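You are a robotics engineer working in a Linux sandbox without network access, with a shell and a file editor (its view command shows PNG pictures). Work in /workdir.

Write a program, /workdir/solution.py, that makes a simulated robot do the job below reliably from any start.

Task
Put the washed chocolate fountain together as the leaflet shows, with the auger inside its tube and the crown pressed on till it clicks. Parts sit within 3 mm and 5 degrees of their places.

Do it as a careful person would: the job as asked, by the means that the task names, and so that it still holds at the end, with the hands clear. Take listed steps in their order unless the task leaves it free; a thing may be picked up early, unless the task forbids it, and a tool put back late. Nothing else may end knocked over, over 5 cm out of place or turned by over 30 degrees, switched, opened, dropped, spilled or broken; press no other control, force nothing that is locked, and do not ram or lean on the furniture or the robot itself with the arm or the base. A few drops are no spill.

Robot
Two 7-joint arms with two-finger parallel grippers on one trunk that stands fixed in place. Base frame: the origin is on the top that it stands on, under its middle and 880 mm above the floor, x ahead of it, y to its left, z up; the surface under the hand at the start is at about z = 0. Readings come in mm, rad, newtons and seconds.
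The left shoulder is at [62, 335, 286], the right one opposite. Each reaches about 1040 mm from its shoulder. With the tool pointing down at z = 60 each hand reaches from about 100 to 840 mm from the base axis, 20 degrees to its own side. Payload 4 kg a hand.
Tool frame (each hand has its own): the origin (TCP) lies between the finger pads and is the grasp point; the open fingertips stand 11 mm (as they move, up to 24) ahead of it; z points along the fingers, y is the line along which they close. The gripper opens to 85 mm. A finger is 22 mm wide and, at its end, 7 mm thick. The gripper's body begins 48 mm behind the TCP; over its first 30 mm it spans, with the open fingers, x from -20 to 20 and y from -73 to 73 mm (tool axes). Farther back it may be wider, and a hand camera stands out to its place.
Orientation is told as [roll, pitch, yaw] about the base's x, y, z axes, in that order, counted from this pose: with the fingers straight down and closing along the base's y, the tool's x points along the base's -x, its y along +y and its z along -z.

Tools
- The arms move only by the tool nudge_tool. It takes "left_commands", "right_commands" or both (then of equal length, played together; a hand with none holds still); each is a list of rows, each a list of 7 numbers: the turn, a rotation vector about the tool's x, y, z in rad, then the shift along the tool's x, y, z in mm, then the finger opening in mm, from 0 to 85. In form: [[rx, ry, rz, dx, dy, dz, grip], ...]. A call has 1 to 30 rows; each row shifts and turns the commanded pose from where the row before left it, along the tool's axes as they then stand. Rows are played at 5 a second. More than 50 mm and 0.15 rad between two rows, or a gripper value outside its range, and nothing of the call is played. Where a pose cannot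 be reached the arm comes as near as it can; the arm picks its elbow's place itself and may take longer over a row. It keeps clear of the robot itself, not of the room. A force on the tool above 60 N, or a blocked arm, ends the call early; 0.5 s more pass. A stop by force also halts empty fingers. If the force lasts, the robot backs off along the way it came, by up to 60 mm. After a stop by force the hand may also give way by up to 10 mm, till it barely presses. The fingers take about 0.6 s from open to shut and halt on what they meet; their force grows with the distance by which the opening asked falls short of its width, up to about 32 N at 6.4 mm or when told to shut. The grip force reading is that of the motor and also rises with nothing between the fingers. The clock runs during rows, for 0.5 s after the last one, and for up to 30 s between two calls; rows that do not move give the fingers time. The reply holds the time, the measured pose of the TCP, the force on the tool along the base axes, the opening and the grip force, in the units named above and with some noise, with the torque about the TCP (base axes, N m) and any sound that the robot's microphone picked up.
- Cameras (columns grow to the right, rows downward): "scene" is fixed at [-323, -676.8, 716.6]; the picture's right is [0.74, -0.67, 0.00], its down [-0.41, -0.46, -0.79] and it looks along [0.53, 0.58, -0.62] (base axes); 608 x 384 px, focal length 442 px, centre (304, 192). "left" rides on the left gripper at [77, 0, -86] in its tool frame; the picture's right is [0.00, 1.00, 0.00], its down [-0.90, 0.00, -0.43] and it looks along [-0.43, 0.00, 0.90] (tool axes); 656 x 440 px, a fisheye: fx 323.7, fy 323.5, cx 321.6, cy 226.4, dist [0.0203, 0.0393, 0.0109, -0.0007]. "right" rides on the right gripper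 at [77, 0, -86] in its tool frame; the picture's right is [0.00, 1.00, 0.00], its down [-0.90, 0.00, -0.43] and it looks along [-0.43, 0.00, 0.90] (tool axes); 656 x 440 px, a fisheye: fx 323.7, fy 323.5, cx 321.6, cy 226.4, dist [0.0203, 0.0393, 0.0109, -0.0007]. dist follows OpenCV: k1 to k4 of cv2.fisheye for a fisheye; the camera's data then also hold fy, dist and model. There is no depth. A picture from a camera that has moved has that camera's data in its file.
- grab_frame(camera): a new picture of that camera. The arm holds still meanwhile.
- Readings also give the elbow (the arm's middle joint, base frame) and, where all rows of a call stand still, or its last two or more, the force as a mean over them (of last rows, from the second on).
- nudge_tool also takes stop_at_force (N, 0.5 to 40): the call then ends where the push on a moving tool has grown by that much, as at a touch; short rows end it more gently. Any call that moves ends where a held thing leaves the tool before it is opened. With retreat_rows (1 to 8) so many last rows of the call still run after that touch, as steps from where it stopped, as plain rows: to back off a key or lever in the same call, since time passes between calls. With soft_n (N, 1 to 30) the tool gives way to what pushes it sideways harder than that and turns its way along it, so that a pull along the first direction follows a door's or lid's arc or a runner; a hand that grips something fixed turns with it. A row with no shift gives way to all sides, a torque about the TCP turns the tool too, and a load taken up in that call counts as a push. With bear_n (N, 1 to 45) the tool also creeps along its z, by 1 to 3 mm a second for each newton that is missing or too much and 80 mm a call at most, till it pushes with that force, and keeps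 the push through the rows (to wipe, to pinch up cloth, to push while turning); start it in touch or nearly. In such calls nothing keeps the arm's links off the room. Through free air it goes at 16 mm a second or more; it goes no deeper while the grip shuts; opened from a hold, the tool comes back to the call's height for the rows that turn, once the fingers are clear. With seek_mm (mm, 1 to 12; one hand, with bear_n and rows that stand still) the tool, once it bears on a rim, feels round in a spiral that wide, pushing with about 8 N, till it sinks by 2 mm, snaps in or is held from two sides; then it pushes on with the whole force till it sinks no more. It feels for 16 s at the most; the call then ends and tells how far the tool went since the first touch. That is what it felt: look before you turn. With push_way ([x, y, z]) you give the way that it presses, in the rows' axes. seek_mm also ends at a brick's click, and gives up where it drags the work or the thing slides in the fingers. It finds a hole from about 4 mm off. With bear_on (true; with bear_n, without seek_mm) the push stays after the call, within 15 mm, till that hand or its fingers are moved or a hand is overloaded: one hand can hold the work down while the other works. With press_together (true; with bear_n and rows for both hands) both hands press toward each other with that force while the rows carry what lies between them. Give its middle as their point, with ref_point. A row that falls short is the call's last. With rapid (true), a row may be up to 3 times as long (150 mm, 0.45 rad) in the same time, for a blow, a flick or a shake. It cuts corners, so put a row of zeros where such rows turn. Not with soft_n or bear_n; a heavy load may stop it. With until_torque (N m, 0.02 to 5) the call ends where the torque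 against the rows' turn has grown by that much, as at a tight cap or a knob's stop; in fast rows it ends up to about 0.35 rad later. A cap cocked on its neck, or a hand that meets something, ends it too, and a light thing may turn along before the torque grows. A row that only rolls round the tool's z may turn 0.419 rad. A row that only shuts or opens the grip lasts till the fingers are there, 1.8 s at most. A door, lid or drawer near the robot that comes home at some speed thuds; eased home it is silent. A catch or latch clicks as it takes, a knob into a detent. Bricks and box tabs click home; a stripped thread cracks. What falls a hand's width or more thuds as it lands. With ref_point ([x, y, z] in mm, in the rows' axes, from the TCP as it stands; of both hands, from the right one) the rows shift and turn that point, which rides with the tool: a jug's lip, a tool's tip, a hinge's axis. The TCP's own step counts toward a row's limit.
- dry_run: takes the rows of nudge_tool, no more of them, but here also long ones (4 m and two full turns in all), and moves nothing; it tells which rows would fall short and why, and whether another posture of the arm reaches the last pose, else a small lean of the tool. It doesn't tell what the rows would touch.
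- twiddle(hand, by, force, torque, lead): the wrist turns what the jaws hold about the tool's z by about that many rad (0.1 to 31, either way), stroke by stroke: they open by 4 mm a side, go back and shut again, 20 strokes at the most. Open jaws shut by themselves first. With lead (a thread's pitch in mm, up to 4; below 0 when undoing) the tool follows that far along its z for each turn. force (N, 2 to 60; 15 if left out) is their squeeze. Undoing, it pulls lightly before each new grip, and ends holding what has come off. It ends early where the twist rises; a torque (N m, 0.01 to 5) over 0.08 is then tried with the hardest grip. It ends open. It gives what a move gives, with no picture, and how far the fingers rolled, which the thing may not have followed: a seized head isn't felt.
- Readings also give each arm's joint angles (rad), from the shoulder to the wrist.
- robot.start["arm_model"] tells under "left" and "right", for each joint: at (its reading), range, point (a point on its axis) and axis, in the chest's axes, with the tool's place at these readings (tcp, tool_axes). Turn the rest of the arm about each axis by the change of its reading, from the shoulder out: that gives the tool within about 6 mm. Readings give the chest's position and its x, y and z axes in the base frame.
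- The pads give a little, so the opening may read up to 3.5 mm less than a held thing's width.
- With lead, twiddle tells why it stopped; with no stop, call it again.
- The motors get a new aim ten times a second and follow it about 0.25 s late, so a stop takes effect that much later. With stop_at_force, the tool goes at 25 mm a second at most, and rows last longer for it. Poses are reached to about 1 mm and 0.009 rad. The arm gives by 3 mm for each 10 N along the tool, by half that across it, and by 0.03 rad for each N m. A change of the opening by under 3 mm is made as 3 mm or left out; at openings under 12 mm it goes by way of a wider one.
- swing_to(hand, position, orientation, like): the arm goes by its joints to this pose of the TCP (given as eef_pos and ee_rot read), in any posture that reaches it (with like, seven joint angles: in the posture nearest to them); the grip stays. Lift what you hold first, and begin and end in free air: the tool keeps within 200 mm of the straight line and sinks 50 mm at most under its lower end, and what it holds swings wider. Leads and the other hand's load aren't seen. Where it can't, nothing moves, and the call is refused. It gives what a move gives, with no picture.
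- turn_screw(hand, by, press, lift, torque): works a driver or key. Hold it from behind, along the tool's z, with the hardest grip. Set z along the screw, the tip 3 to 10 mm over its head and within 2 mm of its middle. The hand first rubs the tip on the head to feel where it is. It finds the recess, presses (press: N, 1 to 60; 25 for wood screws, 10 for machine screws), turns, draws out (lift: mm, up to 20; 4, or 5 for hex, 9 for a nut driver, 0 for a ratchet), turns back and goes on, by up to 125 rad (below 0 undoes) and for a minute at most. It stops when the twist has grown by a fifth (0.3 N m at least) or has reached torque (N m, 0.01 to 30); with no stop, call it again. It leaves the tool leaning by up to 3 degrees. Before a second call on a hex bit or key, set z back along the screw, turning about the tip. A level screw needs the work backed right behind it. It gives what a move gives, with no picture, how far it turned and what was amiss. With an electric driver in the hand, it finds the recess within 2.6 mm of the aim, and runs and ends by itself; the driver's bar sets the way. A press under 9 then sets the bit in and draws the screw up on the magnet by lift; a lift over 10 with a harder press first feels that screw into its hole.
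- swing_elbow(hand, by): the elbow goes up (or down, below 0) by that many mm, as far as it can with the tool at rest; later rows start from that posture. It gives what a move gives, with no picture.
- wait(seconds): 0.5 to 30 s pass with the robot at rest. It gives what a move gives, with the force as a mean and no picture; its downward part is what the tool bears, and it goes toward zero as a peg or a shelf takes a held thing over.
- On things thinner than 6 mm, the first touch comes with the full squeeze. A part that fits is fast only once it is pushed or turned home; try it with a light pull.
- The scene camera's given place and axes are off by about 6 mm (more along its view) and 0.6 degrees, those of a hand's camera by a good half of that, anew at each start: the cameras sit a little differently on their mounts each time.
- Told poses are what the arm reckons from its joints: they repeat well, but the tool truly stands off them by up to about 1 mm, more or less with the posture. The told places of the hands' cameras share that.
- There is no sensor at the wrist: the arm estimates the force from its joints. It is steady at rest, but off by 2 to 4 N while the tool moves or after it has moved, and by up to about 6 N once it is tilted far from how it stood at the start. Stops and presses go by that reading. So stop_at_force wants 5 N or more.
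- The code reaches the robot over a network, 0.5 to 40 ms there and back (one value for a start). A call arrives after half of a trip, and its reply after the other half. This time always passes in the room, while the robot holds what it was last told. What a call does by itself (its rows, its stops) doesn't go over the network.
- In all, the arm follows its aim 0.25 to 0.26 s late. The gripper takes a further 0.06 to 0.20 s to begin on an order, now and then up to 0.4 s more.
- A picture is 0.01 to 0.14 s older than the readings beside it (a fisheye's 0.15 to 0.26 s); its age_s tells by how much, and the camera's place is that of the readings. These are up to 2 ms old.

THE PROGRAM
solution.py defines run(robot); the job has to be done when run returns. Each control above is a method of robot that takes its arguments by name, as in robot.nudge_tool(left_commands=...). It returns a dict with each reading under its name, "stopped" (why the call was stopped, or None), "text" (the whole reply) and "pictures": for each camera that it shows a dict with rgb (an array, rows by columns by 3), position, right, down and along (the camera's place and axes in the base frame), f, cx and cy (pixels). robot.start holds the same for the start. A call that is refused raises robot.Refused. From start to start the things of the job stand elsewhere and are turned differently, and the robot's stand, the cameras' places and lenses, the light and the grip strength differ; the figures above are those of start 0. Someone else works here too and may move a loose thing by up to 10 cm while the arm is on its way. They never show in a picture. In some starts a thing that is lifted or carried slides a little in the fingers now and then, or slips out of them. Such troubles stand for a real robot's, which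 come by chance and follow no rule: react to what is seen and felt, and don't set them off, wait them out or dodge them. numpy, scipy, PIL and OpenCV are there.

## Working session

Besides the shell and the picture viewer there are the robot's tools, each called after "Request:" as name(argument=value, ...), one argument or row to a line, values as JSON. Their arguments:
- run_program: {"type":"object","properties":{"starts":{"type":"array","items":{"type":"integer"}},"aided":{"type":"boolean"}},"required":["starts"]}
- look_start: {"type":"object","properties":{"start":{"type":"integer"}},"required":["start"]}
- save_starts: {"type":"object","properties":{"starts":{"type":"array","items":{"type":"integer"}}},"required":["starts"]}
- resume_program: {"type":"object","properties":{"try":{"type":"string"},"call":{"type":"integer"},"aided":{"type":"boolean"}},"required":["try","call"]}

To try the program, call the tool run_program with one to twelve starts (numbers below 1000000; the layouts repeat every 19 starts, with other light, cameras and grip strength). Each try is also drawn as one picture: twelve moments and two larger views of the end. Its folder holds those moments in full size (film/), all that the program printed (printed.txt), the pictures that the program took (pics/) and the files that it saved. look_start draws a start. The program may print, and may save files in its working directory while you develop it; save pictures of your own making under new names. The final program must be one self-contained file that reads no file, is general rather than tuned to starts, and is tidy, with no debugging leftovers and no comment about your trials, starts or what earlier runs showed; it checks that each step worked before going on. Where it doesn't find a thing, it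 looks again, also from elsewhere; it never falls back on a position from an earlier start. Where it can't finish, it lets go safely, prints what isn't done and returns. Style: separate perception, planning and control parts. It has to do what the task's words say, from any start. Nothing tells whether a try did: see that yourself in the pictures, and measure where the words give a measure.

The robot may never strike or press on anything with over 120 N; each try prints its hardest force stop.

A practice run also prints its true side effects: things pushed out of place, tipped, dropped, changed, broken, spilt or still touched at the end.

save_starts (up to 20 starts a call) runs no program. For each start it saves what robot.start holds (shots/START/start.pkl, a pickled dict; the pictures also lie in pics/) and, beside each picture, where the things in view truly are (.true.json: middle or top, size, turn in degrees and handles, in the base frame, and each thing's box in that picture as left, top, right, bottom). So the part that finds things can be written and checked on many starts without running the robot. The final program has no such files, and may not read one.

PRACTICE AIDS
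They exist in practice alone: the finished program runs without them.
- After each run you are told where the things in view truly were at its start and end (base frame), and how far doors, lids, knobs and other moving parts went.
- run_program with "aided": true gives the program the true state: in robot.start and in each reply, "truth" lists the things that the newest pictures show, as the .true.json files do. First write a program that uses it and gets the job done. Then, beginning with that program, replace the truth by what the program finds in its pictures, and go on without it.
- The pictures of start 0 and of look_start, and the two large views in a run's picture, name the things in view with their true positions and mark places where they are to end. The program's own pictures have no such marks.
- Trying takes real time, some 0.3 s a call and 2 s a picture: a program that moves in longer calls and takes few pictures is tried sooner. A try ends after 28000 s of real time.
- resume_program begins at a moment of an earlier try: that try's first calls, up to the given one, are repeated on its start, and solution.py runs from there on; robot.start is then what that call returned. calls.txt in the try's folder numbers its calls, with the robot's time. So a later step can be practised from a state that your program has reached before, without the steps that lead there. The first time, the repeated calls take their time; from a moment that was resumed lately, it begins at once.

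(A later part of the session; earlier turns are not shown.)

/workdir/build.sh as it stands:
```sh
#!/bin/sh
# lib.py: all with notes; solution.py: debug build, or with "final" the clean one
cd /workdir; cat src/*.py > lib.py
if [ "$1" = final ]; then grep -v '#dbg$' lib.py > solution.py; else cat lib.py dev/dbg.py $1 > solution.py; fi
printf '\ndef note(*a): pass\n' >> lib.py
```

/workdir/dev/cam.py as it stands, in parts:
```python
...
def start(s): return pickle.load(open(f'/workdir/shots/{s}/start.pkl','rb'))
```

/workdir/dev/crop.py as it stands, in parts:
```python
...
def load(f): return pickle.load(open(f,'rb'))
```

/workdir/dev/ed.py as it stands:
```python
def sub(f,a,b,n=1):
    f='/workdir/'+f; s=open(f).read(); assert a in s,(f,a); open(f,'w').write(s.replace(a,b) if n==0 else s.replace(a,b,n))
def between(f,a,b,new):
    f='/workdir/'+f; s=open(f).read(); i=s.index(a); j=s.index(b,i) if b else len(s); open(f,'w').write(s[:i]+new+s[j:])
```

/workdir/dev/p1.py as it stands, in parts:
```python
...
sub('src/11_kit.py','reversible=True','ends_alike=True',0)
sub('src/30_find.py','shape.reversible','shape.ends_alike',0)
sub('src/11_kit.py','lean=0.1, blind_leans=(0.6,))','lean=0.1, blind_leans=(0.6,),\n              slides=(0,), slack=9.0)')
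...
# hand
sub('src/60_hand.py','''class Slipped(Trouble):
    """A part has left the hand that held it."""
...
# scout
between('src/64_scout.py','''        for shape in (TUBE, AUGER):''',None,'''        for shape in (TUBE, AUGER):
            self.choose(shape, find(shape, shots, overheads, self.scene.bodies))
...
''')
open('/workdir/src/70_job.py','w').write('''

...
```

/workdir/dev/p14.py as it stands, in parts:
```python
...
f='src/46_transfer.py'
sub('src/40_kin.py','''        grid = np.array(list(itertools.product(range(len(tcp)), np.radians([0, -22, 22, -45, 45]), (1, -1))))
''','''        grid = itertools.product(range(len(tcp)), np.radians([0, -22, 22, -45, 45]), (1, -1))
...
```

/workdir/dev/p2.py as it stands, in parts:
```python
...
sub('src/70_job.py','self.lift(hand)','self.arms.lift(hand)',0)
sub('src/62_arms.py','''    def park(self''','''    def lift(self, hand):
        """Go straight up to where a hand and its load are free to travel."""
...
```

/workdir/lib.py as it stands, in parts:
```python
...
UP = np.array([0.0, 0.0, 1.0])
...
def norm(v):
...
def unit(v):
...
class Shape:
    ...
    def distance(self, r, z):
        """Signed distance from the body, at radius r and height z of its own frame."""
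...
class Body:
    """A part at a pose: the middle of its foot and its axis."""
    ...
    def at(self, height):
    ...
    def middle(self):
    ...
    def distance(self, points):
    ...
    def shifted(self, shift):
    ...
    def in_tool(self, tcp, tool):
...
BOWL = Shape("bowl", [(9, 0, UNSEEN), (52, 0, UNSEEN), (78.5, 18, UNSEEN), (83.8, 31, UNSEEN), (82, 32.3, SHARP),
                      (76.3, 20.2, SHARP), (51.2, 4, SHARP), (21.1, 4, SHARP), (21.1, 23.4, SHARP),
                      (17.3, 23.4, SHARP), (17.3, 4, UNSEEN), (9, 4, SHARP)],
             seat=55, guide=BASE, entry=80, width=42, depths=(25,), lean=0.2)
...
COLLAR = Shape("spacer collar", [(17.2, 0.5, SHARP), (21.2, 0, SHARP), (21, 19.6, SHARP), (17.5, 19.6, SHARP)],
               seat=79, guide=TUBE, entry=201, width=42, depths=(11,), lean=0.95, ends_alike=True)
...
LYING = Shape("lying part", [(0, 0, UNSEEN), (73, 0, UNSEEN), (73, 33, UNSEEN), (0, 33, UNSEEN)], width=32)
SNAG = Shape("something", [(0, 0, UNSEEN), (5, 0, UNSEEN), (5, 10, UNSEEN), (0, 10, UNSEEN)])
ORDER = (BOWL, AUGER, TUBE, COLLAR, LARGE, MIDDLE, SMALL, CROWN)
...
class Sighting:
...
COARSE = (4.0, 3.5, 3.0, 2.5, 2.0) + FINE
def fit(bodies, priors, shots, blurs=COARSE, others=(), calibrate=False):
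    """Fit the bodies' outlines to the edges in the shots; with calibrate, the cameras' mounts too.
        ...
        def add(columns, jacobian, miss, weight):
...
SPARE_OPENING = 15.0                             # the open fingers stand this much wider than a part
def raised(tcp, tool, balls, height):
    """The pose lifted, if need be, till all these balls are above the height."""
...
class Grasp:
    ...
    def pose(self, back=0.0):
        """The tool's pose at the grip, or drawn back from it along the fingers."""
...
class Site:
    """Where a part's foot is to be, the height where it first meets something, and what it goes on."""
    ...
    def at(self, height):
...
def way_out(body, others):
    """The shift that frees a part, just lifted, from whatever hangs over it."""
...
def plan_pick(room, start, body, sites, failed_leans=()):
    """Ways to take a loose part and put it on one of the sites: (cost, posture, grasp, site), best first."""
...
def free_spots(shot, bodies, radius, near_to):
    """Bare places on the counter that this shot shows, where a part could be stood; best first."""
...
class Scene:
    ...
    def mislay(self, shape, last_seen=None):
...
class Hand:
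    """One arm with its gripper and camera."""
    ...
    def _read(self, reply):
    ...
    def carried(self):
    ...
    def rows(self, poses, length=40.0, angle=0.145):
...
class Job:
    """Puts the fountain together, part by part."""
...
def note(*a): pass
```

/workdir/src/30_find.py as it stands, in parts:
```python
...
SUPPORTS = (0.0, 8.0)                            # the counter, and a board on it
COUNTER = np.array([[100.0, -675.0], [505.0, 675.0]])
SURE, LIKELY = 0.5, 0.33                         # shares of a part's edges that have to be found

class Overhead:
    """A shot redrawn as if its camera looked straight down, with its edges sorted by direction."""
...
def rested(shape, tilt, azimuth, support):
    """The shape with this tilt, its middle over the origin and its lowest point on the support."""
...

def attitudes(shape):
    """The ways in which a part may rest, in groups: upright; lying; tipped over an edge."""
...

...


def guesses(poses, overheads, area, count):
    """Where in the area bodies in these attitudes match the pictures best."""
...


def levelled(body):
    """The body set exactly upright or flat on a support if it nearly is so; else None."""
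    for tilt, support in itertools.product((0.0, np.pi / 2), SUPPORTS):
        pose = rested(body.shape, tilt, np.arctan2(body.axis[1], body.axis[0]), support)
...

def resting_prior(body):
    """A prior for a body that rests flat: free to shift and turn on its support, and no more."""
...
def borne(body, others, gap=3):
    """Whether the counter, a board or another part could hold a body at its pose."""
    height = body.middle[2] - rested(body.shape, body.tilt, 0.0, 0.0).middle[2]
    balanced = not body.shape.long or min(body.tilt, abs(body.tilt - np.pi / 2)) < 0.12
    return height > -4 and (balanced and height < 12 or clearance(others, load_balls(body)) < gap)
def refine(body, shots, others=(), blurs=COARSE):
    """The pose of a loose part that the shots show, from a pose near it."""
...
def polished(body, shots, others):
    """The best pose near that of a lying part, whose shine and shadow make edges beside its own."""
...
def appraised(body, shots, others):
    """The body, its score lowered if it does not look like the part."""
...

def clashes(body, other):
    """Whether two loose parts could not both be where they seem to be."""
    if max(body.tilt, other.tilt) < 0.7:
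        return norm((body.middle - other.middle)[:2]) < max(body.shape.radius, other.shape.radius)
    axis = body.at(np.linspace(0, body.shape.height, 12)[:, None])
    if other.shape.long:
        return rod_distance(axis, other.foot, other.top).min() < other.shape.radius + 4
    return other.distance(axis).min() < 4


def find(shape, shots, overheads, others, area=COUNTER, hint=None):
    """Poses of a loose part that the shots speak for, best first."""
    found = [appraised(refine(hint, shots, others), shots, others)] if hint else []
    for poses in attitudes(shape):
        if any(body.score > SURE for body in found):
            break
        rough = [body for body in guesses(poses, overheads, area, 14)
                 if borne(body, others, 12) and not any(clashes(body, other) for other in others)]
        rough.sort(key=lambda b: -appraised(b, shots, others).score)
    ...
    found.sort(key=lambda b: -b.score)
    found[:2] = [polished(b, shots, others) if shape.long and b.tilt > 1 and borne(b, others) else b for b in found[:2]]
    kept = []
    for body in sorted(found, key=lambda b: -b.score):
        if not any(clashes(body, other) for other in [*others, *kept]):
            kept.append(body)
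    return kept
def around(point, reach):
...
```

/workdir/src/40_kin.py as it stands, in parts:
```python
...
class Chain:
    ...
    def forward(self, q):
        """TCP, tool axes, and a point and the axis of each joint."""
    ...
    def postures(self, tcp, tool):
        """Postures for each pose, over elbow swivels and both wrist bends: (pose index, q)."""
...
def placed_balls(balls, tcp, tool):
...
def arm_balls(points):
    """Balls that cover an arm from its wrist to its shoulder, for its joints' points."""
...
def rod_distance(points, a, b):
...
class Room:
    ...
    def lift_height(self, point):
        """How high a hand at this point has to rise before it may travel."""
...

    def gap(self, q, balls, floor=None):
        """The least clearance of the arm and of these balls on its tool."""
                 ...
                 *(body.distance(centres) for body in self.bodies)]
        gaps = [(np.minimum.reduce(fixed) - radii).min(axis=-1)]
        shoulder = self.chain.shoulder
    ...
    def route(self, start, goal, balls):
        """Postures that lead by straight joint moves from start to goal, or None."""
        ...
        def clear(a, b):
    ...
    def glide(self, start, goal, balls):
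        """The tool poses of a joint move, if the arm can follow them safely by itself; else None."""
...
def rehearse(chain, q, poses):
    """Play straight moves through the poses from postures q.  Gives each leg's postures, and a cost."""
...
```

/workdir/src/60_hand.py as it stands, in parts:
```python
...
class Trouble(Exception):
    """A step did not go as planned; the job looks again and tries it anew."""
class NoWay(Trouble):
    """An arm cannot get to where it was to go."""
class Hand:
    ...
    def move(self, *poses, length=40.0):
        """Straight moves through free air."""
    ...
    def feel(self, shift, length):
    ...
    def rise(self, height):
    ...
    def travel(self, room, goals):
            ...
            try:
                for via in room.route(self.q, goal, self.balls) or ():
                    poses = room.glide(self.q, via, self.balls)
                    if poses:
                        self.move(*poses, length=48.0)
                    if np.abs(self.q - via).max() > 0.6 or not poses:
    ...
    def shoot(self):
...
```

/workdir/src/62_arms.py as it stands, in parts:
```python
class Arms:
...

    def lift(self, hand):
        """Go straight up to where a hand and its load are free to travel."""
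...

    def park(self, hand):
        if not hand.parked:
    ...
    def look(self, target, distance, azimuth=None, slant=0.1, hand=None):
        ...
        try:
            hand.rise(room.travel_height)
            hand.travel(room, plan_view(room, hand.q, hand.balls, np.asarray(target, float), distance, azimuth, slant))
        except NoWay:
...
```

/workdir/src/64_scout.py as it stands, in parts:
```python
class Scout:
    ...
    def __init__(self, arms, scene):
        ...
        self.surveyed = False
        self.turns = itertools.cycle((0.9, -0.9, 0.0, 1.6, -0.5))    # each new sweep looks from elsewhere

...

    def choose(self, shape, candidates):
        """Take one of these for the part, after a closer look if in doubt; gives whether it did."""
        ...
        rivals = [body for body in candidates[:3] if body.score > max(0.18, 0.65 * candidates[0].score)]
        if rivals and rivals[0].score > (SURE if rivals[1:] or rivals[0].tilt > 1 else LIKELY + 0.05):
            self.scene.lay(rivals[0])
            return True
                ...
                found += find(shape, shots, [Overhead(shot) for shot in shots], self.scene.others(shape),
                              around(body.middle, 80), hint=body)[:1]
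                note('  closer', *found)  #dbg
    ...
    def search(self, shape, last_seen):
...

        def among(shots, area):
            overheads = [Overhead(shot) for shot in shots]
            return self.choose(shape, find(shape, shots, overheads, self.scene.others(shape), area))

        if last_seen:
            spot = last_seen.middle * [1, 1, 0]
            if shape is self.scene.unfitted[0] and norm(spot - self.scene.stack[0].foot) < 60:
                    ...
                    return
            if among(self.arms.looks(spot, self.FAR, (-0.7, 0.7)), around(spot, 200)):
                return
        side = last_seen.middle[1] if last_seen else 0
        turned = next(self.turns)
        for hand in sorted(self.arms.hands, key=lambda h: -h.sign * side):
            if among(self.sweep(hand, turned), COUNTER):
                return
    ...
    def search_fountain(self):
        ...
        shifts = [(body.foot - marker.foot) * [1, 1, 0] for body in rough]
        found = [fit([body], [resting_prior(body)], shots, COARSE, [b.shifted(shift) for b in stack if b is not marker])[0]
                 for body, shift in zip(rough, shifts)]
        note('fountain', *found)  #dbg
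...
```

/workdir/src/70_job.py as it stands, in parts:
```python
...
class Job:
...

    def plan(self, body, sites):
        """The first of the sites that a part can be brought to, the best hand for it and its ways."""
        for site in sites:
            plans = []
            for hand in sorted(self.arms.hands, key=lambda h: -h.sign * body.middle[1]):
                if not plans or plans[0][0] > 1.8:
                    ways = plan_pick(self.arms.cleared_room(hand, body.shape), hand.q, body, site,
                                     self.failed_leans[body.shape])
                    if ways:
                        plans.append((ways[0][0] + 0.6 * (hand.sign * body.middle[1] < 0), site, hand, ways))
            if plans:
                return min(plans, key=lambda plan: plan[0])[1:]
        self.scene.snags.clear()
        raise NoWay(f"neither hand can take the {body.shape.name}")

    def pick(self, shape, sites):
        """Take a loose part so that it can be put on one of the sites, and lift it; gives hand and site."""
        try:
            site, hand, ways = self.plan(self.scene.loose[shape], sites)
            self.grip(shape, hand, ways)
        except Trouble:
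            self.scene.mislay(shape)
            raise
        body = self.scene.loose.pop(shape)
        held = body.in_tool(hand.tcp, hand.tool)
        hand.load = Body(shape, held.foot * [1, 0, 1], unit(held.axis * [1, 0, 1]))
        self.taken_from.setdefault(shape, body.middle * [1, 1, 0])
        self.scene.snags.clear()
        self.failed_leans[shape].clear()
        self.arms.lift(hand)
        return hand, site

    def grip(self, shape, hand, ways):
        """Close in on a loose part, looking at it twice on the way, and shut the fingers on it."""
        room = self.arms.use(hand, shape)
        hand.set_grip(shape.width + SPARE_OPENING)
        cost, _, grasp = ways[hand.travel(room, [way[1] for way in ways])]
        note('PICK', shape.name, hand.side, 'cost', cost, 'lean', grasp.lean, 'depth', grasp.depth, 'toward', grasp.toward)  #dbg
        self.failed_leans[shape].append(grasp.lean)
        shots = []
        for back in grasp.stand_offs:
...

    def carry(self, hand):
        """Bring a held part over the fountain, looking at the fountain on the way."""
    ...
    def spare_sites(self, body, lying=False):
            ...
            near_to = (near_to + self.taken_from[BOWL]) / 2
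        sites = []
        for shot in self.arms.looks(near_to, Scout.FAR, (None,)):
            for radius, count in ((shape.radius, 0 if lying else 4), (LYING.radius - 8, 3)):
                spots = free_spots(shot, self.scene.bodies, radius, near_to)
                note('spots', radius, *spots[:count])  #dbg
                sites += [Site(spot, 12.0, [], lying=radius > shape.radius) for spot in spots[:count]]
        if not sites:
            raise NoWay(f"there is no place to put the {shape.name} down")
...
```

```bash
cd /workdir && cat > dev/p17.py <<'E'
from ed import *
f='src/30_find.py'
between(f,'def attitudes(','def guesses(','''def attitudes(shape, fallen):
    """The ways in which a part may rest, in groups: upright; lying or tipped; after a fall, on other things."""
    def rings(tilts, support, count):
        return [rested(shape, tilt, 2 * np.pi * k / count, support) for tilt in tilts
                for k in range(1 if not tilt else count // 2 if shape.ends_alike and tilt == FLAT else count)]

    groups = [[rested(shape, 0.0, 0.0, support) for support in SUPPORTS]]
    if shape.long:
        groups += [rings([FLAT], 0.0, 64), rings([1.3], 4.0, 64)]
    else:
        groups += [rings([0.16, 0.33], 0.0, 8), *[rings([FLAT], 0.0, 24)] * (shape is COLLAR)]
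    tilts = (FLAT, 1.35, 1.1, 0.8) if shape.long else (0, 0.2, 0.4, 0.6, 0.85, 1.15, FLAT)
    return groups + [rings(tilts, height, 48 if shape.long else 12) for height in HEAPS if fallen]


''')
sub(f,'''COUNTER = np''','''HEAPS = (6.0, 62.0, 25.0, 82.0)                  # a fallen part may lie on other parts, or in the fountain
COUNTER = np''')
sub(f,'''SURE, LIKELY''','''FLAT = np.pi / 2                                 # the tilt of a part that lies on its side
SURE, LIKELY''')
sub(f,'itertools.product((0.0, np.pi / 2), SUPPORTS)','itertools.product((0.0, FLAT), SUPPORTS)')
sub(f,'abs(body.tilt - np.pi / 2)) < 0.12','abs(body.tilt - FLAT)) < 0.12')
between(f,'def clashes(','    for poses in attitudes(shape)','''def clashes(body, other):
    """Whether two parts could not both be where they seem to be."""
    offset = body.middle - other.middle
    if max(body.tilt, other.tilt) < 0.7:
        if abs(offset[2]) > 12 and not body.shape.long and not other.shape.long:
            return other.distance(body.middle) < -3
        reach = body.shape.radius + 13 if other.shape is BOWL else max(body.shape.radius, other.shape.radius)
        return norm(offset[:2]) < reach
    axis = body.at(np.linspace(0, body.shape.height, 12)[:, None])
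    if other.shape.long:
        return rod_distance(axis, other.foot, other.top).min() < other.shape.radius + 4
    return other.distance(axis).min() < 4


def find(shape, shots, overheads, others, area=COUNTER, hint=None, fallen=False):
    """Poses of a loose part that the shots speak for, best first."""
    found = [appraised(refine(hint, shots, others), shots, others)] if hint else []
''')
sub(f,'in attitudes(shape):','in attitudes(shape, fallen):')
sub(f,'''    found[:2] = [polished(b, shots, others) if shape.long and b.tilt > 1 and borne(b, others) else b for b in found[:2]]
''','''    found[:2] = [polished(b, shots, others) if shape.long and b.tilt > 1 and borne(b, others) else b
                 for b in found[:2]]
''')
sub(f,'''        if not any(clashes(body, other) for other in [*others, *kept]):
''','''        again = any(norm((body.middle - other.middle)[:2]) < 12 for other in kept)
        if not again and not any(clashes(body, other) for other in [*others, *kept]):
''')

f='src/64_scout.py'
sub(f,'def choose(self, shape, candidates):','def choose(self, shape, candidates, fallen=False):')
sub(f,'''        if rivals and rivals[0].score > (SURE if rivals[1:] or rivals[0].tilt > 1 else LIKELY + 0.05):
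''','''        doubtful = rivals[1:] or fallen or any(body.tilt > 1 for body in rivals)
        if rivals and rivals[0].score > (SURE if doubtful else LIKELY + 0.05):
''')
sub(f,"around(body.middle, 80), hint=body)[:1]","around(body.middle, 80), body, fallen)[:1]")
sub(f,'''        def among(shots, area):
            overheads = [Overhead(shot) for shot in shots]
            return self.choose(shape, find(shape, shots, overheads, self.scene.others(shape), area))
''','''        def among(shots, area, fallen=False):
            overheads, others = [Overhead(shot) for shot in shots], self.scene.others(shape)
            return self.choose(shape, find(shape, shots, overheads, others, area, None, fallen), fallen)
''')
sub(f,"if among(self.arms.looks(spot, self.FAR, (-0.7, 0.7)), around(spot, 200)):",
      "if among(self.arms.looks(spot, self.FAR, turned + np.array([-1.2, 1.2]), 0.25), around(spot, 200), True):")
sub(f,'''        turned = next(self.turns)
''','')
sub(f,'''        if last_seen:
            spot =''','''        turned = next(self.turns)
        if last_seen:
            spot =''')
sub(f,"itertools.cycle((0.9, -0.9, 0.0, 1.6, -0.5))    # each new sweep","itertools.cycle((0.0, 0.9, -0.9, 1.6, -0.5))    # each new search")
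sub(f,'''        found = [fit([body], [resting_prior(body)], shots, COARSE, [b.shifted(shift) for b in stack if b is not marker])[0]
''','''        rest = [body for body in stack if body is not marker]
        found = [fit([body], [resting_prior(body)], shots, COARSE, [other.shifted(shift) for other in rest])[0]
''')

f='src/40_kin.py'
sub(f,'''    def gap(self, q, balls, floor=None):''','''    def down_to(self, q, balls):
        """The room, its floor lowered if need be to let the hand be in these postures."""
        z, radii = np.moveaxis(placed_balls(balls, *self.chain.forward(q)[:2])[..., 2:], -1, 0)
        return replace(self, floor=min(self.floor, (z - radii).min() - 16))

    def gap(self, q, balls, floor=None):''')

f='src/60_hand.py'
sub(f,'''            try:
                for via in room.route(self.q, goal, self.balls) or ():
                    poses = room.glide(self.q, via, self.balls)
''','''            room_used = room.down_to(np.array([self.q, goal]), self.balls)
            try:
                for via in room_used.route(self.q, goal, self.balls) or ():
                    poses = room_used.glide(self.q, via, self.balls)
''')
f='src/62_arms.py'
between(f,'    def lift(self, hand):','    def park(','''    def lift(self, hand, floor=None):
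        """Go straight up to where a hand and its load are free to travel, or as far as the shelf allows."""
        room = self.room(hand)
        room = replace(room, floor=floor or room.floor)
        height = room.lift_height(hand.tcp)
        tcp, tool = raised(hand.tcp, hand.tool, hand.balls, height)
        (leg,), _ = rehearse(hand.chain, hand.q[None], [(tcp[None], tool[None])])
        headroom = room.headroom(np.vstack([hand.q, leg[:, 0]]), hand.balls)
        free_share = np.cumprod(headroom[1:] > min(2, headroom[0] - 1)).mean()
        hand.rise(height - (1 - free_share) * (tcp[2] - hand.tcp[2]))

''')
sub(f,"            hand.rise(room.travel_height)\n","            self.lift(hand, room.floor)\n")
f='src/40_kin.py'
between(f,'    def gap(self, q, balls, floor=None):','        gaps = [(np.min','''    def shelf_distance(self, balls):
        x, _, z, radii = np.moveaxis(balls, -1, 0)
        return np.hypot(np.maximum(self.SHELF_FRONT - x, 0), np.maximum(self.SHELF_UNDERSIDE - z, 0)) - radii

    def headroom(self, q, balls):
        """The least distance from the wall shelf of the arm and of these balls on its tool."""
        tcp, tool, points, _ = self.chain.forward(q)
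        return self.shelf_distance(np.concatenate([placed_balls(balls, tcp, tool), arm_balls(points)], -2)).min(-1)

    def gap(self, q, balls, floor=None):
        """The least clearance of the arm and of these balls on its tool."""
        tcp, tool, points, _ = self.chain.forward(q)
        on_tool = placed_balls(balls, tcp, tool)
        every = np.concatenate([on_tool, arm_balls(points)], axis=-2)
        centres, (x, _, z, radii) = every[..., :3], np.moveaxis(every, -1, 0)
        fixed = [z - (self.floor if floor is None else floor),
                 self.shelf_distance(every) + radii,
                 (self.LEAFLET_FOOT + self.LEAFLET_SLOPE * z - x) / np.hypot(1, self.LEAFLET_SLOPE),
                 rod_distance(centres, (0, 0, 0), (0, 0, 100)) - 85,
                 rod_distance(centres, (0, 0, 100), (-200, 0, 1000)) - 40,
                 *(body.distance(centres) for body in self.bodies)]
''')

f='src/70_job.py'
between(f,'    def plan(self, body, sites):','    def carry(self','''    def plan(self, body, sites):
        """The best hand to bring a part to one of the sites, and its ways."""
        plans = []
        for hand in sorted(self.arms.hands, key=lambda h: -h.sign * body.middle[1]):
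            if not plans or plans[0][0] > 1.8:
                room = self.arms.cleared_room(hand, body.shape)
                ways = plan_pick(room, hand.q, body, sites, self.failed_leans[body.shape])
                if ways:
                    plans.append((ways[0][0] + 0.6 * (hand.sign * body.middle[1] < 0), hand, ways))
        if not plans:
            self.scene.snags.clear()
            raise NoWay(f"neither hand can take the {body.shape.name}")
        return min(plans, key=lambda plan: plan[0])[1:]

    def pick(self, shape, sites):
        """Take a loose part so that it can be put on one of the sites, and lift it; gives hand and site."""
        try:
            hand, ways = self.plan(self.scene.loose[shape], sites)
            room = self.arms.use(hand, shape)
            hand.set_grip(shape.width + SPARE_OPENING)
            cost, _, grasp, site = ways[hand.travel(room, [way[1] for way in ways])]
            note('PICK', shape.name, hand.side, 'cost', cost, 'lean', grasp.lean, 'depth', grasp.depth, 'toward', grasp.toward, 'foot' * grasp.from_foot, 'low' * (grasp.run_up < 50), 'lay' * site.lying)  #dbg
            self.failed_leans[shape].append(grasp.lean)
            self.grip(hand, grasp)
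        except Trouble:
            self.scene.mislay(shape)
            raise
        body = self.scene.loose.pop(shape)
        held = body.in_tool(hand.tcp, hand.tool)
        hand.load = Body(shape, held.foot * [1, 0, 1], unit(held.axis * [1, 0, 1]))
        self.taken_from.setdefault(shape, body.middle * [1, 1, 0])
        self.scene.snags.clear()
        self.failed_leans[shape].clear()
        shift = way_out(body, self.scene.bodies)
        if shift[:2].any():
            note('way out', shift)  #dbg
            hand.shift(shift)
        self.arms.lift(hand)
        return hand, site

    def grip(self, hand, grasp):
        """Close in on a loose part, looking at it twice on the way, and shut the fingers on it."""
        shape, shots = grasp.body.shape, []
        for back in grasp.stand_offs:
            hand.move(grasp.pose(back), length=30.0)
            shots.append(hand.shoot())
            grasp.body = self.scout.see_loose(grasp.body, shots)
        hand.move(grasp.pose(back - 3))
        tcp, tool = grasp.pose()
        if hand.feel(tcp - hand.tcp, 5.0) and norm(hand.tcp - tcp) > 5:
            self.scene.snags += [Body(SNAG, tip - 8 * UP) for tip in hand.fingertips]
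            hand.move(grasp.pose(back))
            raise Trouble(f"the fingers met something on their way to the {shape.name}")
        note('at grip', (hand.tcp - tcp) @ tool)  #dbg
        if norm(hand.tcp - tcp) > 1.0:
            hand.move((tcp, tool))
        hand.set_grip(0)
        note('gripped', hand.opening, hand.force, (hand.tcp - tcp) @ tool)  #dbg
        excess = hand.opening - shape.width
        if not -4 < excess < 2.2:
            hand.set_grip(shape.width + SPARE_OPENING)
            self.scene.snags += [Body(SNAG, tip - 8 * UP) for tip in hand.fingertips if excess > 0]
            hand.move(grasp.pose(back))
            raise Trouble(f"the fingers did not close on the {shape.name} alone")

''')
between(f,'        sites = []\n        for shot in self.arms.looks(near_to','        if not sites:','''        sites = []
        for shot in self.arms.looks(near_to, Scout.FAR, (None,)):
            for radius, count in ((shape.radius, 0 if lying else 4), (LYING.radius - 8, 3)):
                spots, flat = free_spots(shot, self.scene.bodies, radius, near_to), radius > shape.radius
                note('spots', radius, *spots[:count])  #dbg
                sites += [Site(spot, 12.0, [], 0.4 * k + 3 * flat, flat) for k, spot in enumerate(spots[:count])]
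''')
E
python3 dev/p17.py && ./build.sh && python3 dev/undef.py; grep -h gripped runs/01[1267]*/log.txt | awk '{print $3}' | sort -n | tr '\n' ' '
```

```text
undefined set()
unused ['sc', 'w']
long [2103, 2117, 2126, 2133, 2151, 2157]
13.30 13.50 13.50 13.60 13.70 13.70 13.70 13.90 14.10 14.10 22.80 22.80 22.90 23.50 32.00 32.00 32.00 32.50 32.50 32.70 32.70 32.70 32.80 32.80 32.80 32.80 32.90 33.20 35.90 36.00 40.70 40.70 40.80 40.80 40.80 41.10 41.10 41.10 41.20 41.20 41.20 41.20 41.20 41.30 41.30 41.60 41.60 41.60 41.60 41.60 41.60 41.60 41.60 41.60 41.90 41.90 41.90 41.90 41.90 42.00 42.00 42.00 42.00 42.10 42.10 42.10 42.20 42.20 42.20 42.40 42.50 48.80 49.70 49.70 49.90 50.00 50.20 
```

```bash
cd /workdir && grep -l "gripped 35.90" runs/*/log.txt; grep -h -B8 -A6 "gripped 35.90" runs/*/log.txt | cut -c1-200; cat > dev/drops.py <<'E'

# dev only: open the fingers at a random moment of carrying, once for each part
import random as _random
_DROP=dict(t=None,done=set(),rng=None,which=None)
_DROP_SHAPES=ORDER
Job.MOST_STEPS=8
_pick=Job.pick
def _dpick(self,shape,sites):
    r=_pick(self,shape,sites); rng=_DROP['rng']
    if shape in _DROP['which'] and shape not in _DROP['done'] and sites[0].stack:
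        _DROP['t']=_now[0]+rng.uniform(0.6,6.5); _DROP['done'].add(shape)
    return r
Job.pick=_dpick
_lower=Job.lower
def _dlower(self,hand,site):
    if _DROP['t']: _DROP['t']=None; note('DROP missed')
    return _lower(self,hand,site)
Job.lower=_dlower
def _letfall(self,rows):
    _DROP['t']=None; w=self.load.shape.width+25.
    note('DROP',self.load.shape.name,'from',self.carried.middle)
    self._read(self.robot.nudge_tool(**{self.side+'_commands':[r[:6]+[w] for r in rows[1]] if not rows[0] else rows[0]+[r[:6]+[w] for r in rows[1]]}))
    self._read(self.robot.nudge_tool(**{self.side+'_commands':[[0.]*7]*2}))
    note('DROPPED at',self.carried.middle)
    raise Trouble(f"the {self.load.shape.name} slipped (made)")
_play=Hand.play
def _dplay(self,rows,**o):
    if self.load and _DROP['t'] and not o and any(rows[0][:6]):
        k=max(0,int((_DROP['t']-_now[0])/0.2))
        if k<min(len(rows),27): _letfall(self,(rows[:k],(rows[k:k+3]+[[0.]*7]*3)[:3]))
    return _play(self,rows,**o)
Hand.play=_dplay
_sw2=Hand.swing
def _dsw2(self,goal):
    if self.load and _DROP['t']:
        f=(_DROP['t']-_now[0])/(1+np.abs(goal-self.q).max()*1.3)
        if f<1:
            _sw2(self,self.q+(goal-self.q)*max(f,0.1)); _letfall(self,([],[[0.]*7]*3))
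    return _sw2(self,goal)
Hand.swing=_dsw2
_run2=run
def run(robot):
    _DROP['rng']=_random.Random(int(robot.start['pictures']['scene']['rgb'].sum())+_SEED)
    _DROP['which']=_WHICH(_DROP['rng'])
    _run2(robot)
_SEED=1
_WHICH=lambda r: ORDER
E
./build.sh dev/drops.py; grep -h -A12 "gripped" runs/017_start12/log.txt | grep -E "gripped|load|marker|travel|swing" | cut -c1-70 | sed -n 1,40p
```

```text
runs/016_start8/log.txt
298 seen <tub 0.33 [325.8,-608.1,16.3] t90.0 err[-40.2,-172.1,0.3] T90> [-1.7,-3.2,-0.7]
298 still 0.33 of 0.33
299   ! ['taken']
299   shot 42 right wall 458
299 seen <tub 0.32 [325.7,-608.4,16.3] t90.0 err[-40.3,-172.4,0.3] T90> [-0.1,-0.2,-0.0]
299 still 0.31 of 0.32
303 feel [10.7,29.8,-48.2] -> [11.8,29.5,-48.4] F [0.7,-0.5,0.7] False
303 at grip [0.5,-0.9,0.3]
305 gripped 35.90 [0.2,-1.0,0.9] [-0.1,0.2,-0.5]
307 CRASH ]) / 2, tool), (tcp, tool), length=24.0)
    ~~~~~~~~~^^^^^^^^^^^^^^^^^^^^^^^^^^^^^^^^^^^^^^^^^^^^^^^^^^^^^^^^^^^^^^^^^^^^^^^^^^^^^^^^^^^^^
  File "solution.py", line 1305, in move
    stopped = self.play(self.rows(poses, length))
  File "solution.py", line 1298, in play
    stopped = self._call("nudge_tool", **{self.side + "_commands": rows[first:first + 30]}, **options)
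144 gripped 32.80 [-1.7,0.8,-1.3] [0.6,-0.3,-0.4]
146 load <tub 0.51 [246.2,-229.2,202.6] t105.5 err[-1.8,0.8,1.6] T105>
154   travel right #0 2.81 rad 7.8s tcp [179.6,-327.3,274.0] q [1.4,0.
154 load <tub 0.40 [169.5,-345.9,243.9] t1.1 err[0.5,0.1,0.9]> change 
171   travel right #0 0.50 rad 4.7s tcp [268.0,-153.8,193.2] q [1.5,0.
180 gripped 41.10 [-3.2,-1.2,-0.3] [-0.7,0.5,-0.8]
182 load <bow 0.53 [265.7,-184.5,189.5] t0.6 err[-0.3,-2.5,0.5]> chang
187   travel right #0 1.13 rad 4.9s tcp [279.8,257.1,204.7] q [1.5,0.8
187 load <bow 0.53 [282.6,256.4,189.7] t0.3 err[0.6,-1.6,-0.3]> change
187 marker <mot 0.67 [285.0,14.5,39.8] t0.1 err[0.0,-2.5,-0.2]> [0.1,-
191 load <bow 0.55 [285.2,14.5,104.1] t0.3 err[0.2,-1.5,0.1] T1> chang
218 gripped 22.90 [-1.4,-0.7,1.1] [0.2,0.4,0.4]
220 load <aug 0.47 [272.5,-385.4,240.8] t0.3 err[-0.5,-0.4,-0.2]> chan
225   swing right 0.59 rad 2.3s
225   travel right #0 0.88 rad 5.2s tcp [270.9,-37.1,295.9] q [0.9,0.0
225 load <aug 0.34 [271.7,-34.2,241.1] t0.3 err[-0.3,-0.2,0.1]> change
225 marker <bow 0.69 [284.1,15.4,70.9] t0.0 err[0.1,-1.6,-0.1]> [-0.8,
228 load <aug 0.48 [283.7,15.6,161.2] t0.3 err[-0.3,-0.4,-0.8]> change
269 gripped 32.00 [-0.8,-0.9,-0.2] [-0.1,-0.2,0.3]
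271 load <tub 0.37 [169.1,-341.0,179.4] t0.2 err[0.1,1.0,0.4]> change 
276   travel left #0 1.15 rad 4.5s tcp [233.8,103.7,341.2] q [0.5,-0.4
276 load <tub 0.58 [237.6,97.1,280.8] t0.5 err[-0.4,1.1,-1.2]> change 
276 marker <bow 0.68 [284.2,16.5,71.0] t0.0 err[0.2,-0.5,-0.0]> [0.1,1
278 load <tub 0.51 [284.3,17.0,279.9] t0.5 err[0.3,1.0,-0.1]> change [
312 gripped 42.10 [-2.7,-0.7,2.3] [-0.3,-0.2,0.6]
313 load <spa 0.72 [260.0,418.5,118.4] t0.7 err[1.0,0.5,0.4]> change [
317   swing left 0.88 rad 3.6s
319   travel left #0 0.90 rad 5.3s tcp [215.3,-21.7,249.6] q [1.8,0.6,
319 load <spa 0.56 [223.5,-17.9,229.8] t0.6 err[0.5,0.1,0.8] T1> chang
319 marker <bow 0.60 [285.0,16.5,71.0] t0.0 err[1.0,0.5,-0.0]> [0.7,0.
321 load <spa 0.65 [283.3,16.2,225.2] t0.4 err[0.3,-0.8,1.2]> change [
350 gripped 41.60 [-2.6,-0.1,3.1] [-0.1,-0.5,-0.1]
352 load <lar 0.49 [390.7,393.9,123.7] t0.5 err[0.7,-0.1,0.7]> change 
357   swing left 1.09 rad 4.9s
357   travel left #0 1.09 rad 4.9s tcp [325.4,-73.4,261.7] q [1.5,0.9,
357 load <lar 0.49 [330.3,-66.8,233.9] t0.2 err[1.3,-0.8,0.9] T1> chan
357 marker <bow 0.62 [284.9,16.6,70.8] t0.0 err[0.9,0.6,-0.2]> [-0.1,0
360 load <lar 0.49 [284.7,16.5,230.5] t0.2 err[0.7,-0.5,0.5] T1> chang
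386 gripped 42.10 [-0.8,-0.4,2.2] [-0.1,-0.5,-0.5]
388 load <mid 0.54 [374.6,213.8,123.7] t0.4 err[0.6,-0.2,0.7]> change 
```

Request:
run_program(
  starts=[8,11,16,1],
  aided=true,
)

```text
start 8: the program ran to its end; ended at 285 s after 101 calls; force stops 0; side effects: none; picture: runs/018_start8/film.png
truly, at the start (base frame, mm): fountain motor base middle [292.0, 107.0, 40.0], turned -87.0 degrees; fountain bowl middle [346.0, -95.0, 16.0], turned 0.0 degrees; fountain auger middle [243.0, -353.0, 76.0], turned -61.0 degrees; fountain tube middle [366.0, -436.0, 16.0], turned 25.0 degrees; spacer collar middle [275.0, 450.0, 18.0], turned -147.0 degrees; large fountain tier middle [391.0, 518.0, 22.0], turned -77.0 degrees; middle fountain tier middle [391.0, 281.0, 23.0], turned -90.0 degrees; small fountain tier middle [271.0, 366.0, 23.0], turned -90.0 degrees; fountain crown middle [271.0, 261.0, 20.0], turned -90.0 degrees; beaker middle [457.0, -478.0, 55.0], turned -63.0 degrees; highball glass middle [480.0, -590.0, 73.0], turned -90.0 degrees; fountain tier board middle [336.0, 366.0, 4.0], turned -90.0 degrees; fountain peg board middle [282.0, -331.0, 14.0], turned -61.0 degrees; spray bottle trigger middle [633.0, -494.0, 225.0], turned to -0.0 degrees (shut 0.0, open 20.0); probe thermometer middle [327.0, -573.0, 9.0], turned -86.0 degrees; spray bottle middle [620.0, -460.0, 135.0], turned 110.0 degrees
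truly, at the end (base frame, mm): fountain motor base middle [292.0, 107.0, 40.0], turned -87.0 degrees; fountain bowl middle [439.0, 143.0, 16.0], turned -24.0 degrees; fountain auger middle [243.0, -353.0, 76.0], turned -61.0 degrees; fountain tube middle [366.0, -436.0, 16.0], turned 25.0 degrees; spacer collar middle [275.0, 450.0, 18.0], turned -147.0 degrees; large fountain tier middle [391.0, 518.0, 22.0], turned -77.0 degrees; middle fountain tier middle [391.0, 281.0, 23.0], turned -90.0 degrees; small fountain tier middle [271.0, 366.0, 23.0], turned -90.0 degrees; fountain crown middle [271.0, 261.0, 20.0], turned -90.0 degrees; fountain tier board middle [336.0, 366.0, 4.0], turned -90.0 degrees; chocolate fountain leaflet middle [583.0, 404.0, 133.0], turned -88.0 degrees; hardness meter power button middle [243.0, -654.0, 22.0], slid to -0.0 (shut 0.0, open 4.0); hardness meter middle [247.0, -573.0, 9.0], turned -93.0 degrees; probe thermometer power button middle [332.0, -654.0, 22.0], slid to -0.0 (shut 0.0, open 4.0); probe thermometer middle [327.0, -573.0, 9.0], turned -86.0 degrees; highball glass middle [480.0, -590.0, 73.0], turned -90.0 degrees
truly, parts that move: spray bottle trigger turns from 0 (shut) to 20 (open) degrees: -0 at the start, -0 to -0 on the way, -0 at the end; hardness meter power button slides from 0 (shut) to 4 (open) mm: -0 at the start, -0 to -0 on the way, -0 at the end; probe thermometer power button slides from 0 (shut) to 4 (open) mm: -0 at the start, -0 to -0 on the way, -0 at the end; spoon drawer slides from 0 (shut) to 368 (open) mm: 0 at the start, 0 to 0 on the way, 0 at the end
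Trouble: the bowl is not where it was
Trouble: the bowl slipped (made)
CRASH TypeError: can't multiply sequence by non-int of type 'numpy.bool'

start 11: the program ran to its end; ended at 581 s after 218 calls; force stops 0; side effects: none; picture: runs/018_start11/film.png
truly, at the start (base frame, mm): fountain motor base middle [289.0, 15.0, 40.0], turned -95.0 degrees; fountain bowl middle [278.0, -168.0, 16.0], turned 86.0 degrees; fountain auger middle [302.0, -410.0, 76.0], turned -76.0 degrees; fountain tube middle [363.0, -534.0, 16.0], turned 12.0 degrees; spacer collar middle [225.0, 380.0, 17.0], turned -4.0 degrees; large fountain tier middle [382.0, 374.0, 23.0], turned -88.0 degrees; middle fountain tier middle [372.0, 186.0, 23.0], turned 179.0 degrees; small fountain tier middle [278.0, 295.0, 23.0], turned -88.0 degrees; fountain crown middle [243.0, 186.0, 20.0], turned -34.0 degrees; coffee cup middle [518.0, -47.0, 33.0], turned -148.0 degrees; cutlery pot middle [625.0, -40.0, 65.0], turned -90.0 degrees; soup bowl middle [575.0, -195.0, 28.0], turned 64.0 degrees; fountain tier board middle [343.0, 297.0, 4.0], turned -88.0 degrees; chocolate fountain leaflet middle [574.0, 285.0, 133.0], turned -90.0 degrees; fountain peg board middle [345.0, -399.0, 14.0], turned -76.0 degrees
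truly, at the end (base frame, mm): fountain motor base middle [289.0, 15.0, 40.0], turned -95.0 degrees; fountain bowl middle [482.0, -12.0, 50.0], turned 26.0 degrees; fountain auger middle [302.0, -410.0, 76.0], turned -76.0 degrees; fountain tube middle [363.0, -534.0, 16.0], turned 12.0 degrees; spacer collar middle [225.0, 380.0, 17.0], turned -4.0 degrees; large fountain tier middle [382.0, 374.0, 23.0], turned -88.0 degrees; middle fountain tier middle [372.0, 186.0, 23.0], turned 179.0 degrees; small fountain tier middle [278.0, 295.0, 23.0], turned -88.0 degrees; fountain crown middle [243.0, 186.0, 20.0], turned -34.0 degrees; hardness meter middle [247.0, -673.0, 9.0], turned -93.0 degrees; hardness meter power button middle [243.0, -754.0, 22.0], slid to -0.0 (shut 0.0, open 4.0); probe thermometer middle [327.0, -673.0, 9.0], turned -86.0 degrees; probe thermometer power button middle [332.0, -754.0, 22.0], slid to -0.0 (shut 0.0, open 4.0); beaker middle [450.0, -560.0, 55.0], turned -90.0 degrees; highball glass middle [480.0, -690.0, 73.0], turned -90.0 degrees; fountain peg board middle [345.0, -399.0, 14.0], turned -76.0 degrees
truly, parts that move: spray bottle trigger turns from 0 (shut) to 20 (open) degrees: -0 at the start, -0 to -0 on the way, -0 at the end; hardness meter power button slides from 0 (shut) to 4 (open) mm: -0 at the start, -0 to -0 on the way, -0 at the end; probe thermometer power button slides from 0 (shut) to 4 (open) mm: -0 at the start, -0 to -0 on the way, -0 at the end; fork drawer slides from 0 (shut) to 368 (open) mm: 0 at the start, 0 to 0 on the way, 0 at the end
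Trouble: the bowl slipped (made)
Trouble: the bowl was not found
Trouble: the bowl was not found
Trouble: the bowl was not found
Trouble: the bowl was not found
Trouble: the bowl was not found
Trouble: the bowl was not found
Not done: the bowl is not fitted; the auger is not fitted; the tube is not fitted; the spacer collar is not fitted; the large tier is not fitted; the middle tier is not fitted; the small tier is not fitted; the crown is not fitted; the crown has not clicked home

start 16: the program ran to its end; ended at 319 s after 133 calls; force stops 0; side effects: none; picture: runs/018_start16/film.png
truly, at the start (base frame, mm): fountain motor base middle [277.0, 34.0, 40.0], turned -94.0 degrees; fountain bowl middle [294.0, -193.0, 16.0], turned 128.0 degrees; fountain auger middle [279.0, -404.0, 76.0], turned -91.0 degrees; fountain tube middle [343.0, -539.0, 17.0], turned 178.0 degrees; spacer collar middle [233.0, 427.0, 18.0], turned 45.0 degrees; large fountain tier middle [370.0, 370.0, 23.0], turned -89.0 degrees; middle fountain tier middle [386.0, 210.0, 23.0], turned -89.0 degrees; small fountain tier middle [246.0, 299.0, 23.0], turned 102.0 degrees; fountain crown middle [266.0, 188.0, 20.0], turned -89.0 degrees; fountain peg board middle [324.0, -404.0, 14.0], turned -91.0 degrees; beaker middle [450.0, -560.0, 55.0], turned -90.0 degrees; small shallow steel pan middle [560.0, -400.0, 33.0], turned -90.0 degrees; spray bottle trigger middle [633.0, -594.0, 225.0], turned to -0.0 degrees (shut 0.0, open 20.0); spray bottle middle [620.0, -560.0, 135.0], turned 110.0 degrees; highball glass middle [480.0, -690.0, 73.0], turned -90.0 degrees; probe thermometer middle [325.0, -673.0, 9.0], turned -85.0 degrees
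truly, at the end (base frame, mm): fountain motor base middle [277.0, 34.0, 40.0], turned -94.0 degrees; fountain bowl middle [277.0, 33.0, 71.0], turned 147.0 degrees; fountain auger middle [383.0, -64.0, 11.0], turned -33.0 degrees; fountain tube middle [343.0, -539.0, 17.0], turned 178.0 degrees; spacer collar middle [233.0, 427.0, 18.0], turned 45.0 degrees; large fountain tier middle [370.0, 371.0, 23.0], turned -89.0 degrees; middle fountain tier middle [386.0, 210.0, 23.0], turned -89.0 degrees; small fountain tier middle [240.0, 302.0, 23.0], turned 97.0 degrees; fountain crown middle [223.0, 147.0, 16.0], turned -12.0 degrees; coffee cup middle [518.0, -47.0, 33.0], turned -148.0 degrees; cutlery pot middle [625.0, -40.0, 65.0], turned -90.0 degrees; soup bowl middle [575.0, -195.0, 28.0], turned 64.0 degrees; chocolate fountain leaflet middle [580.0, 296.0, 133.0], turned -89.0 degrees; fountain tier board middle [329.0, 294.0, 4.0], turned -89.0 degrees; small shallow steel pan middle [560.0, -400.0, 33.0], turned -90.0 degrees; fountain peg board middle [324.0, -405.0, 14.0], turned -91.0 degrees
truly, parts that move: spray bottle trigger turns from 0 (shut) to 20 (open) degrees: -0 at the start, -0 to -0 on the way, -0 at the end; hardness meter power button slides from 0 (shut) to 4 (open) mm: -0 at the start, -0 to -0 on the way, -0 at the end; probe thermometer power button slides from 0 (shut) to 4 (open) mm: -0 at the start, -0 to -0 on the way, -0 at the end; spoon drawer slides from 0 (shut) to 368 (open) mm: 0 at the start, 0 to 0 on the way, 0 at the end; fork drawer slides from 0 (shut) to 368 (open) mm: 0 at the start, 0 to 0 on the way, 0 at the end
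Trouble: the bowl slipped (made)
Trouble: the left arm found no way to its aim
Trouble: the auger slipped (made)
CRASH TypeError: can't multiply sequence by non-int of type 'numpy.bool'

start 1: the program ran to its end; ended at 311 s after 137 calls; force stops 0; side effects: none; picture: runs/018_start1/film.png
truly, at the start (base frame, mm): fountain motor base middle [272.0, 42.0, 40.0], turned -91.0 degrees; fountain bowl middle [251.0, -194.0, 16.0], turned 90.0 degrees; fountain auger middle [293.0, -438.0, 76.0], turned -97.0 degrees; fountain tube middle [426.0, -321.0, 71.0], turned 88.0 degrees; spacer collar middle [323.0, 447.0, 15.0], turned -56.0 degrees; large fountain tier middle [404.0, 331.0, 23.0], turned 174.0 degrees; middle fountain tier middle [400.0, 205.0, 23.0], turned -90.0 degrees; small fountain tier middle [280.0, 290.0, 23.0], turned -90.0 degrees; fountain crown middle [292.0, 164.0, 20.0], turned -46.0 degrees; fountain peg board middle [338.0, -443.0, 14.0], turned -97.0 degrees; beaker middle [450.0, -560.0, 55.0], turned -90.0 degrees; small shallow steel pan middle [560.0, -400.0, 33.0], turned -90.0 degrees; spray bottle trigger middle [633.0, -594.0, 225.0], turned to -0.0 degrees (shut 0.0, open 20.0); fountain tier board middle [345.0, 290.0, 4.0], turned -90.0 degrees; spray bottle middle [620.0, -560.0, 135.0], turned 110.0 degrees; highball glass middle [480.0, -690.0, 73.0], turned -90.0 degrees
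truly, at the end (base frame, mm): fountain motor base middle [272.0, 42.0, 40.0], turned -91.0 degrees; fountain bowl middle [272.0, 41.0, 71.0], turned 154.0 degrees; fountain auger middle [379.0, -164.0, 11.0], turned -119.0 degrees; fountain tube middle [426.0, -321.0, 71.0], turned 88.0 degrees; spacer collar middle [323.0, 447.0, 15.0], turned -56.0 degrees; large fountain tier middle [404.0, 331.0, 23.0], turned 174.0 degrees; middle fountain tier middle [400.0, 205.0, 23.0], turned -90.0 degrees; small fountain tier middle [280.0, 290.0, 23.0], turned -90.0 degrees; fountain crown middle [292.0, 164.0, 20.0], turned -47.0 degrees; coffee cup middle [518.0, -47.0, 33.0], turned -148.0 degrees; soup bowl middle [575.0, -195.0, 28.0], turned 64.0 degrees; cutlery pot middle [625.0, -40.0, 65.0], turned -90.0 degrees; fountain peg board middle [338.0, -444.0, 14.0], turned -97.0 degrees; spoon drawer middle [96.0, -250.0, -143.0], slid to 0.0 (shut 0.0, open 368.0); small shallow steel pan middle [560.0, -400.0, 33.0], turned -90.0 degrees; fountain tier board middle [345.0, 290.0, 4.0], turned -90.0 degrees
truly, parts that move: spray bottle trigger turns from 0 (shut) to 20 (open) degrees: -0 at the start, -0 to -0 on the way, -0 at the end; hardness meter power button slides from 0 (shut) to 4 (open) mm: -0 at the start, -0 to -0 on the way, -0 at the end; probe thermometer power button slides from 0 (shut) to 4 (open) mm: -0 at the start, -0 to -0 on the way, -0 at the end; fork drawer slides from 0 (shut) to 368 (open) mm: 0 at the start, 0 to 0 on the way, 0 at the end; spoon drawer slides from 0 (shut) to 368 (open) mm: 0 at the start, 0 to 0 on the way, 0 at the end
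Trouble: the bowl slipped (made)
Trouble: the auger slipped (made)
CRASH TypeError: can't multiply sequence by non-int of type 'numpy.bool'
```

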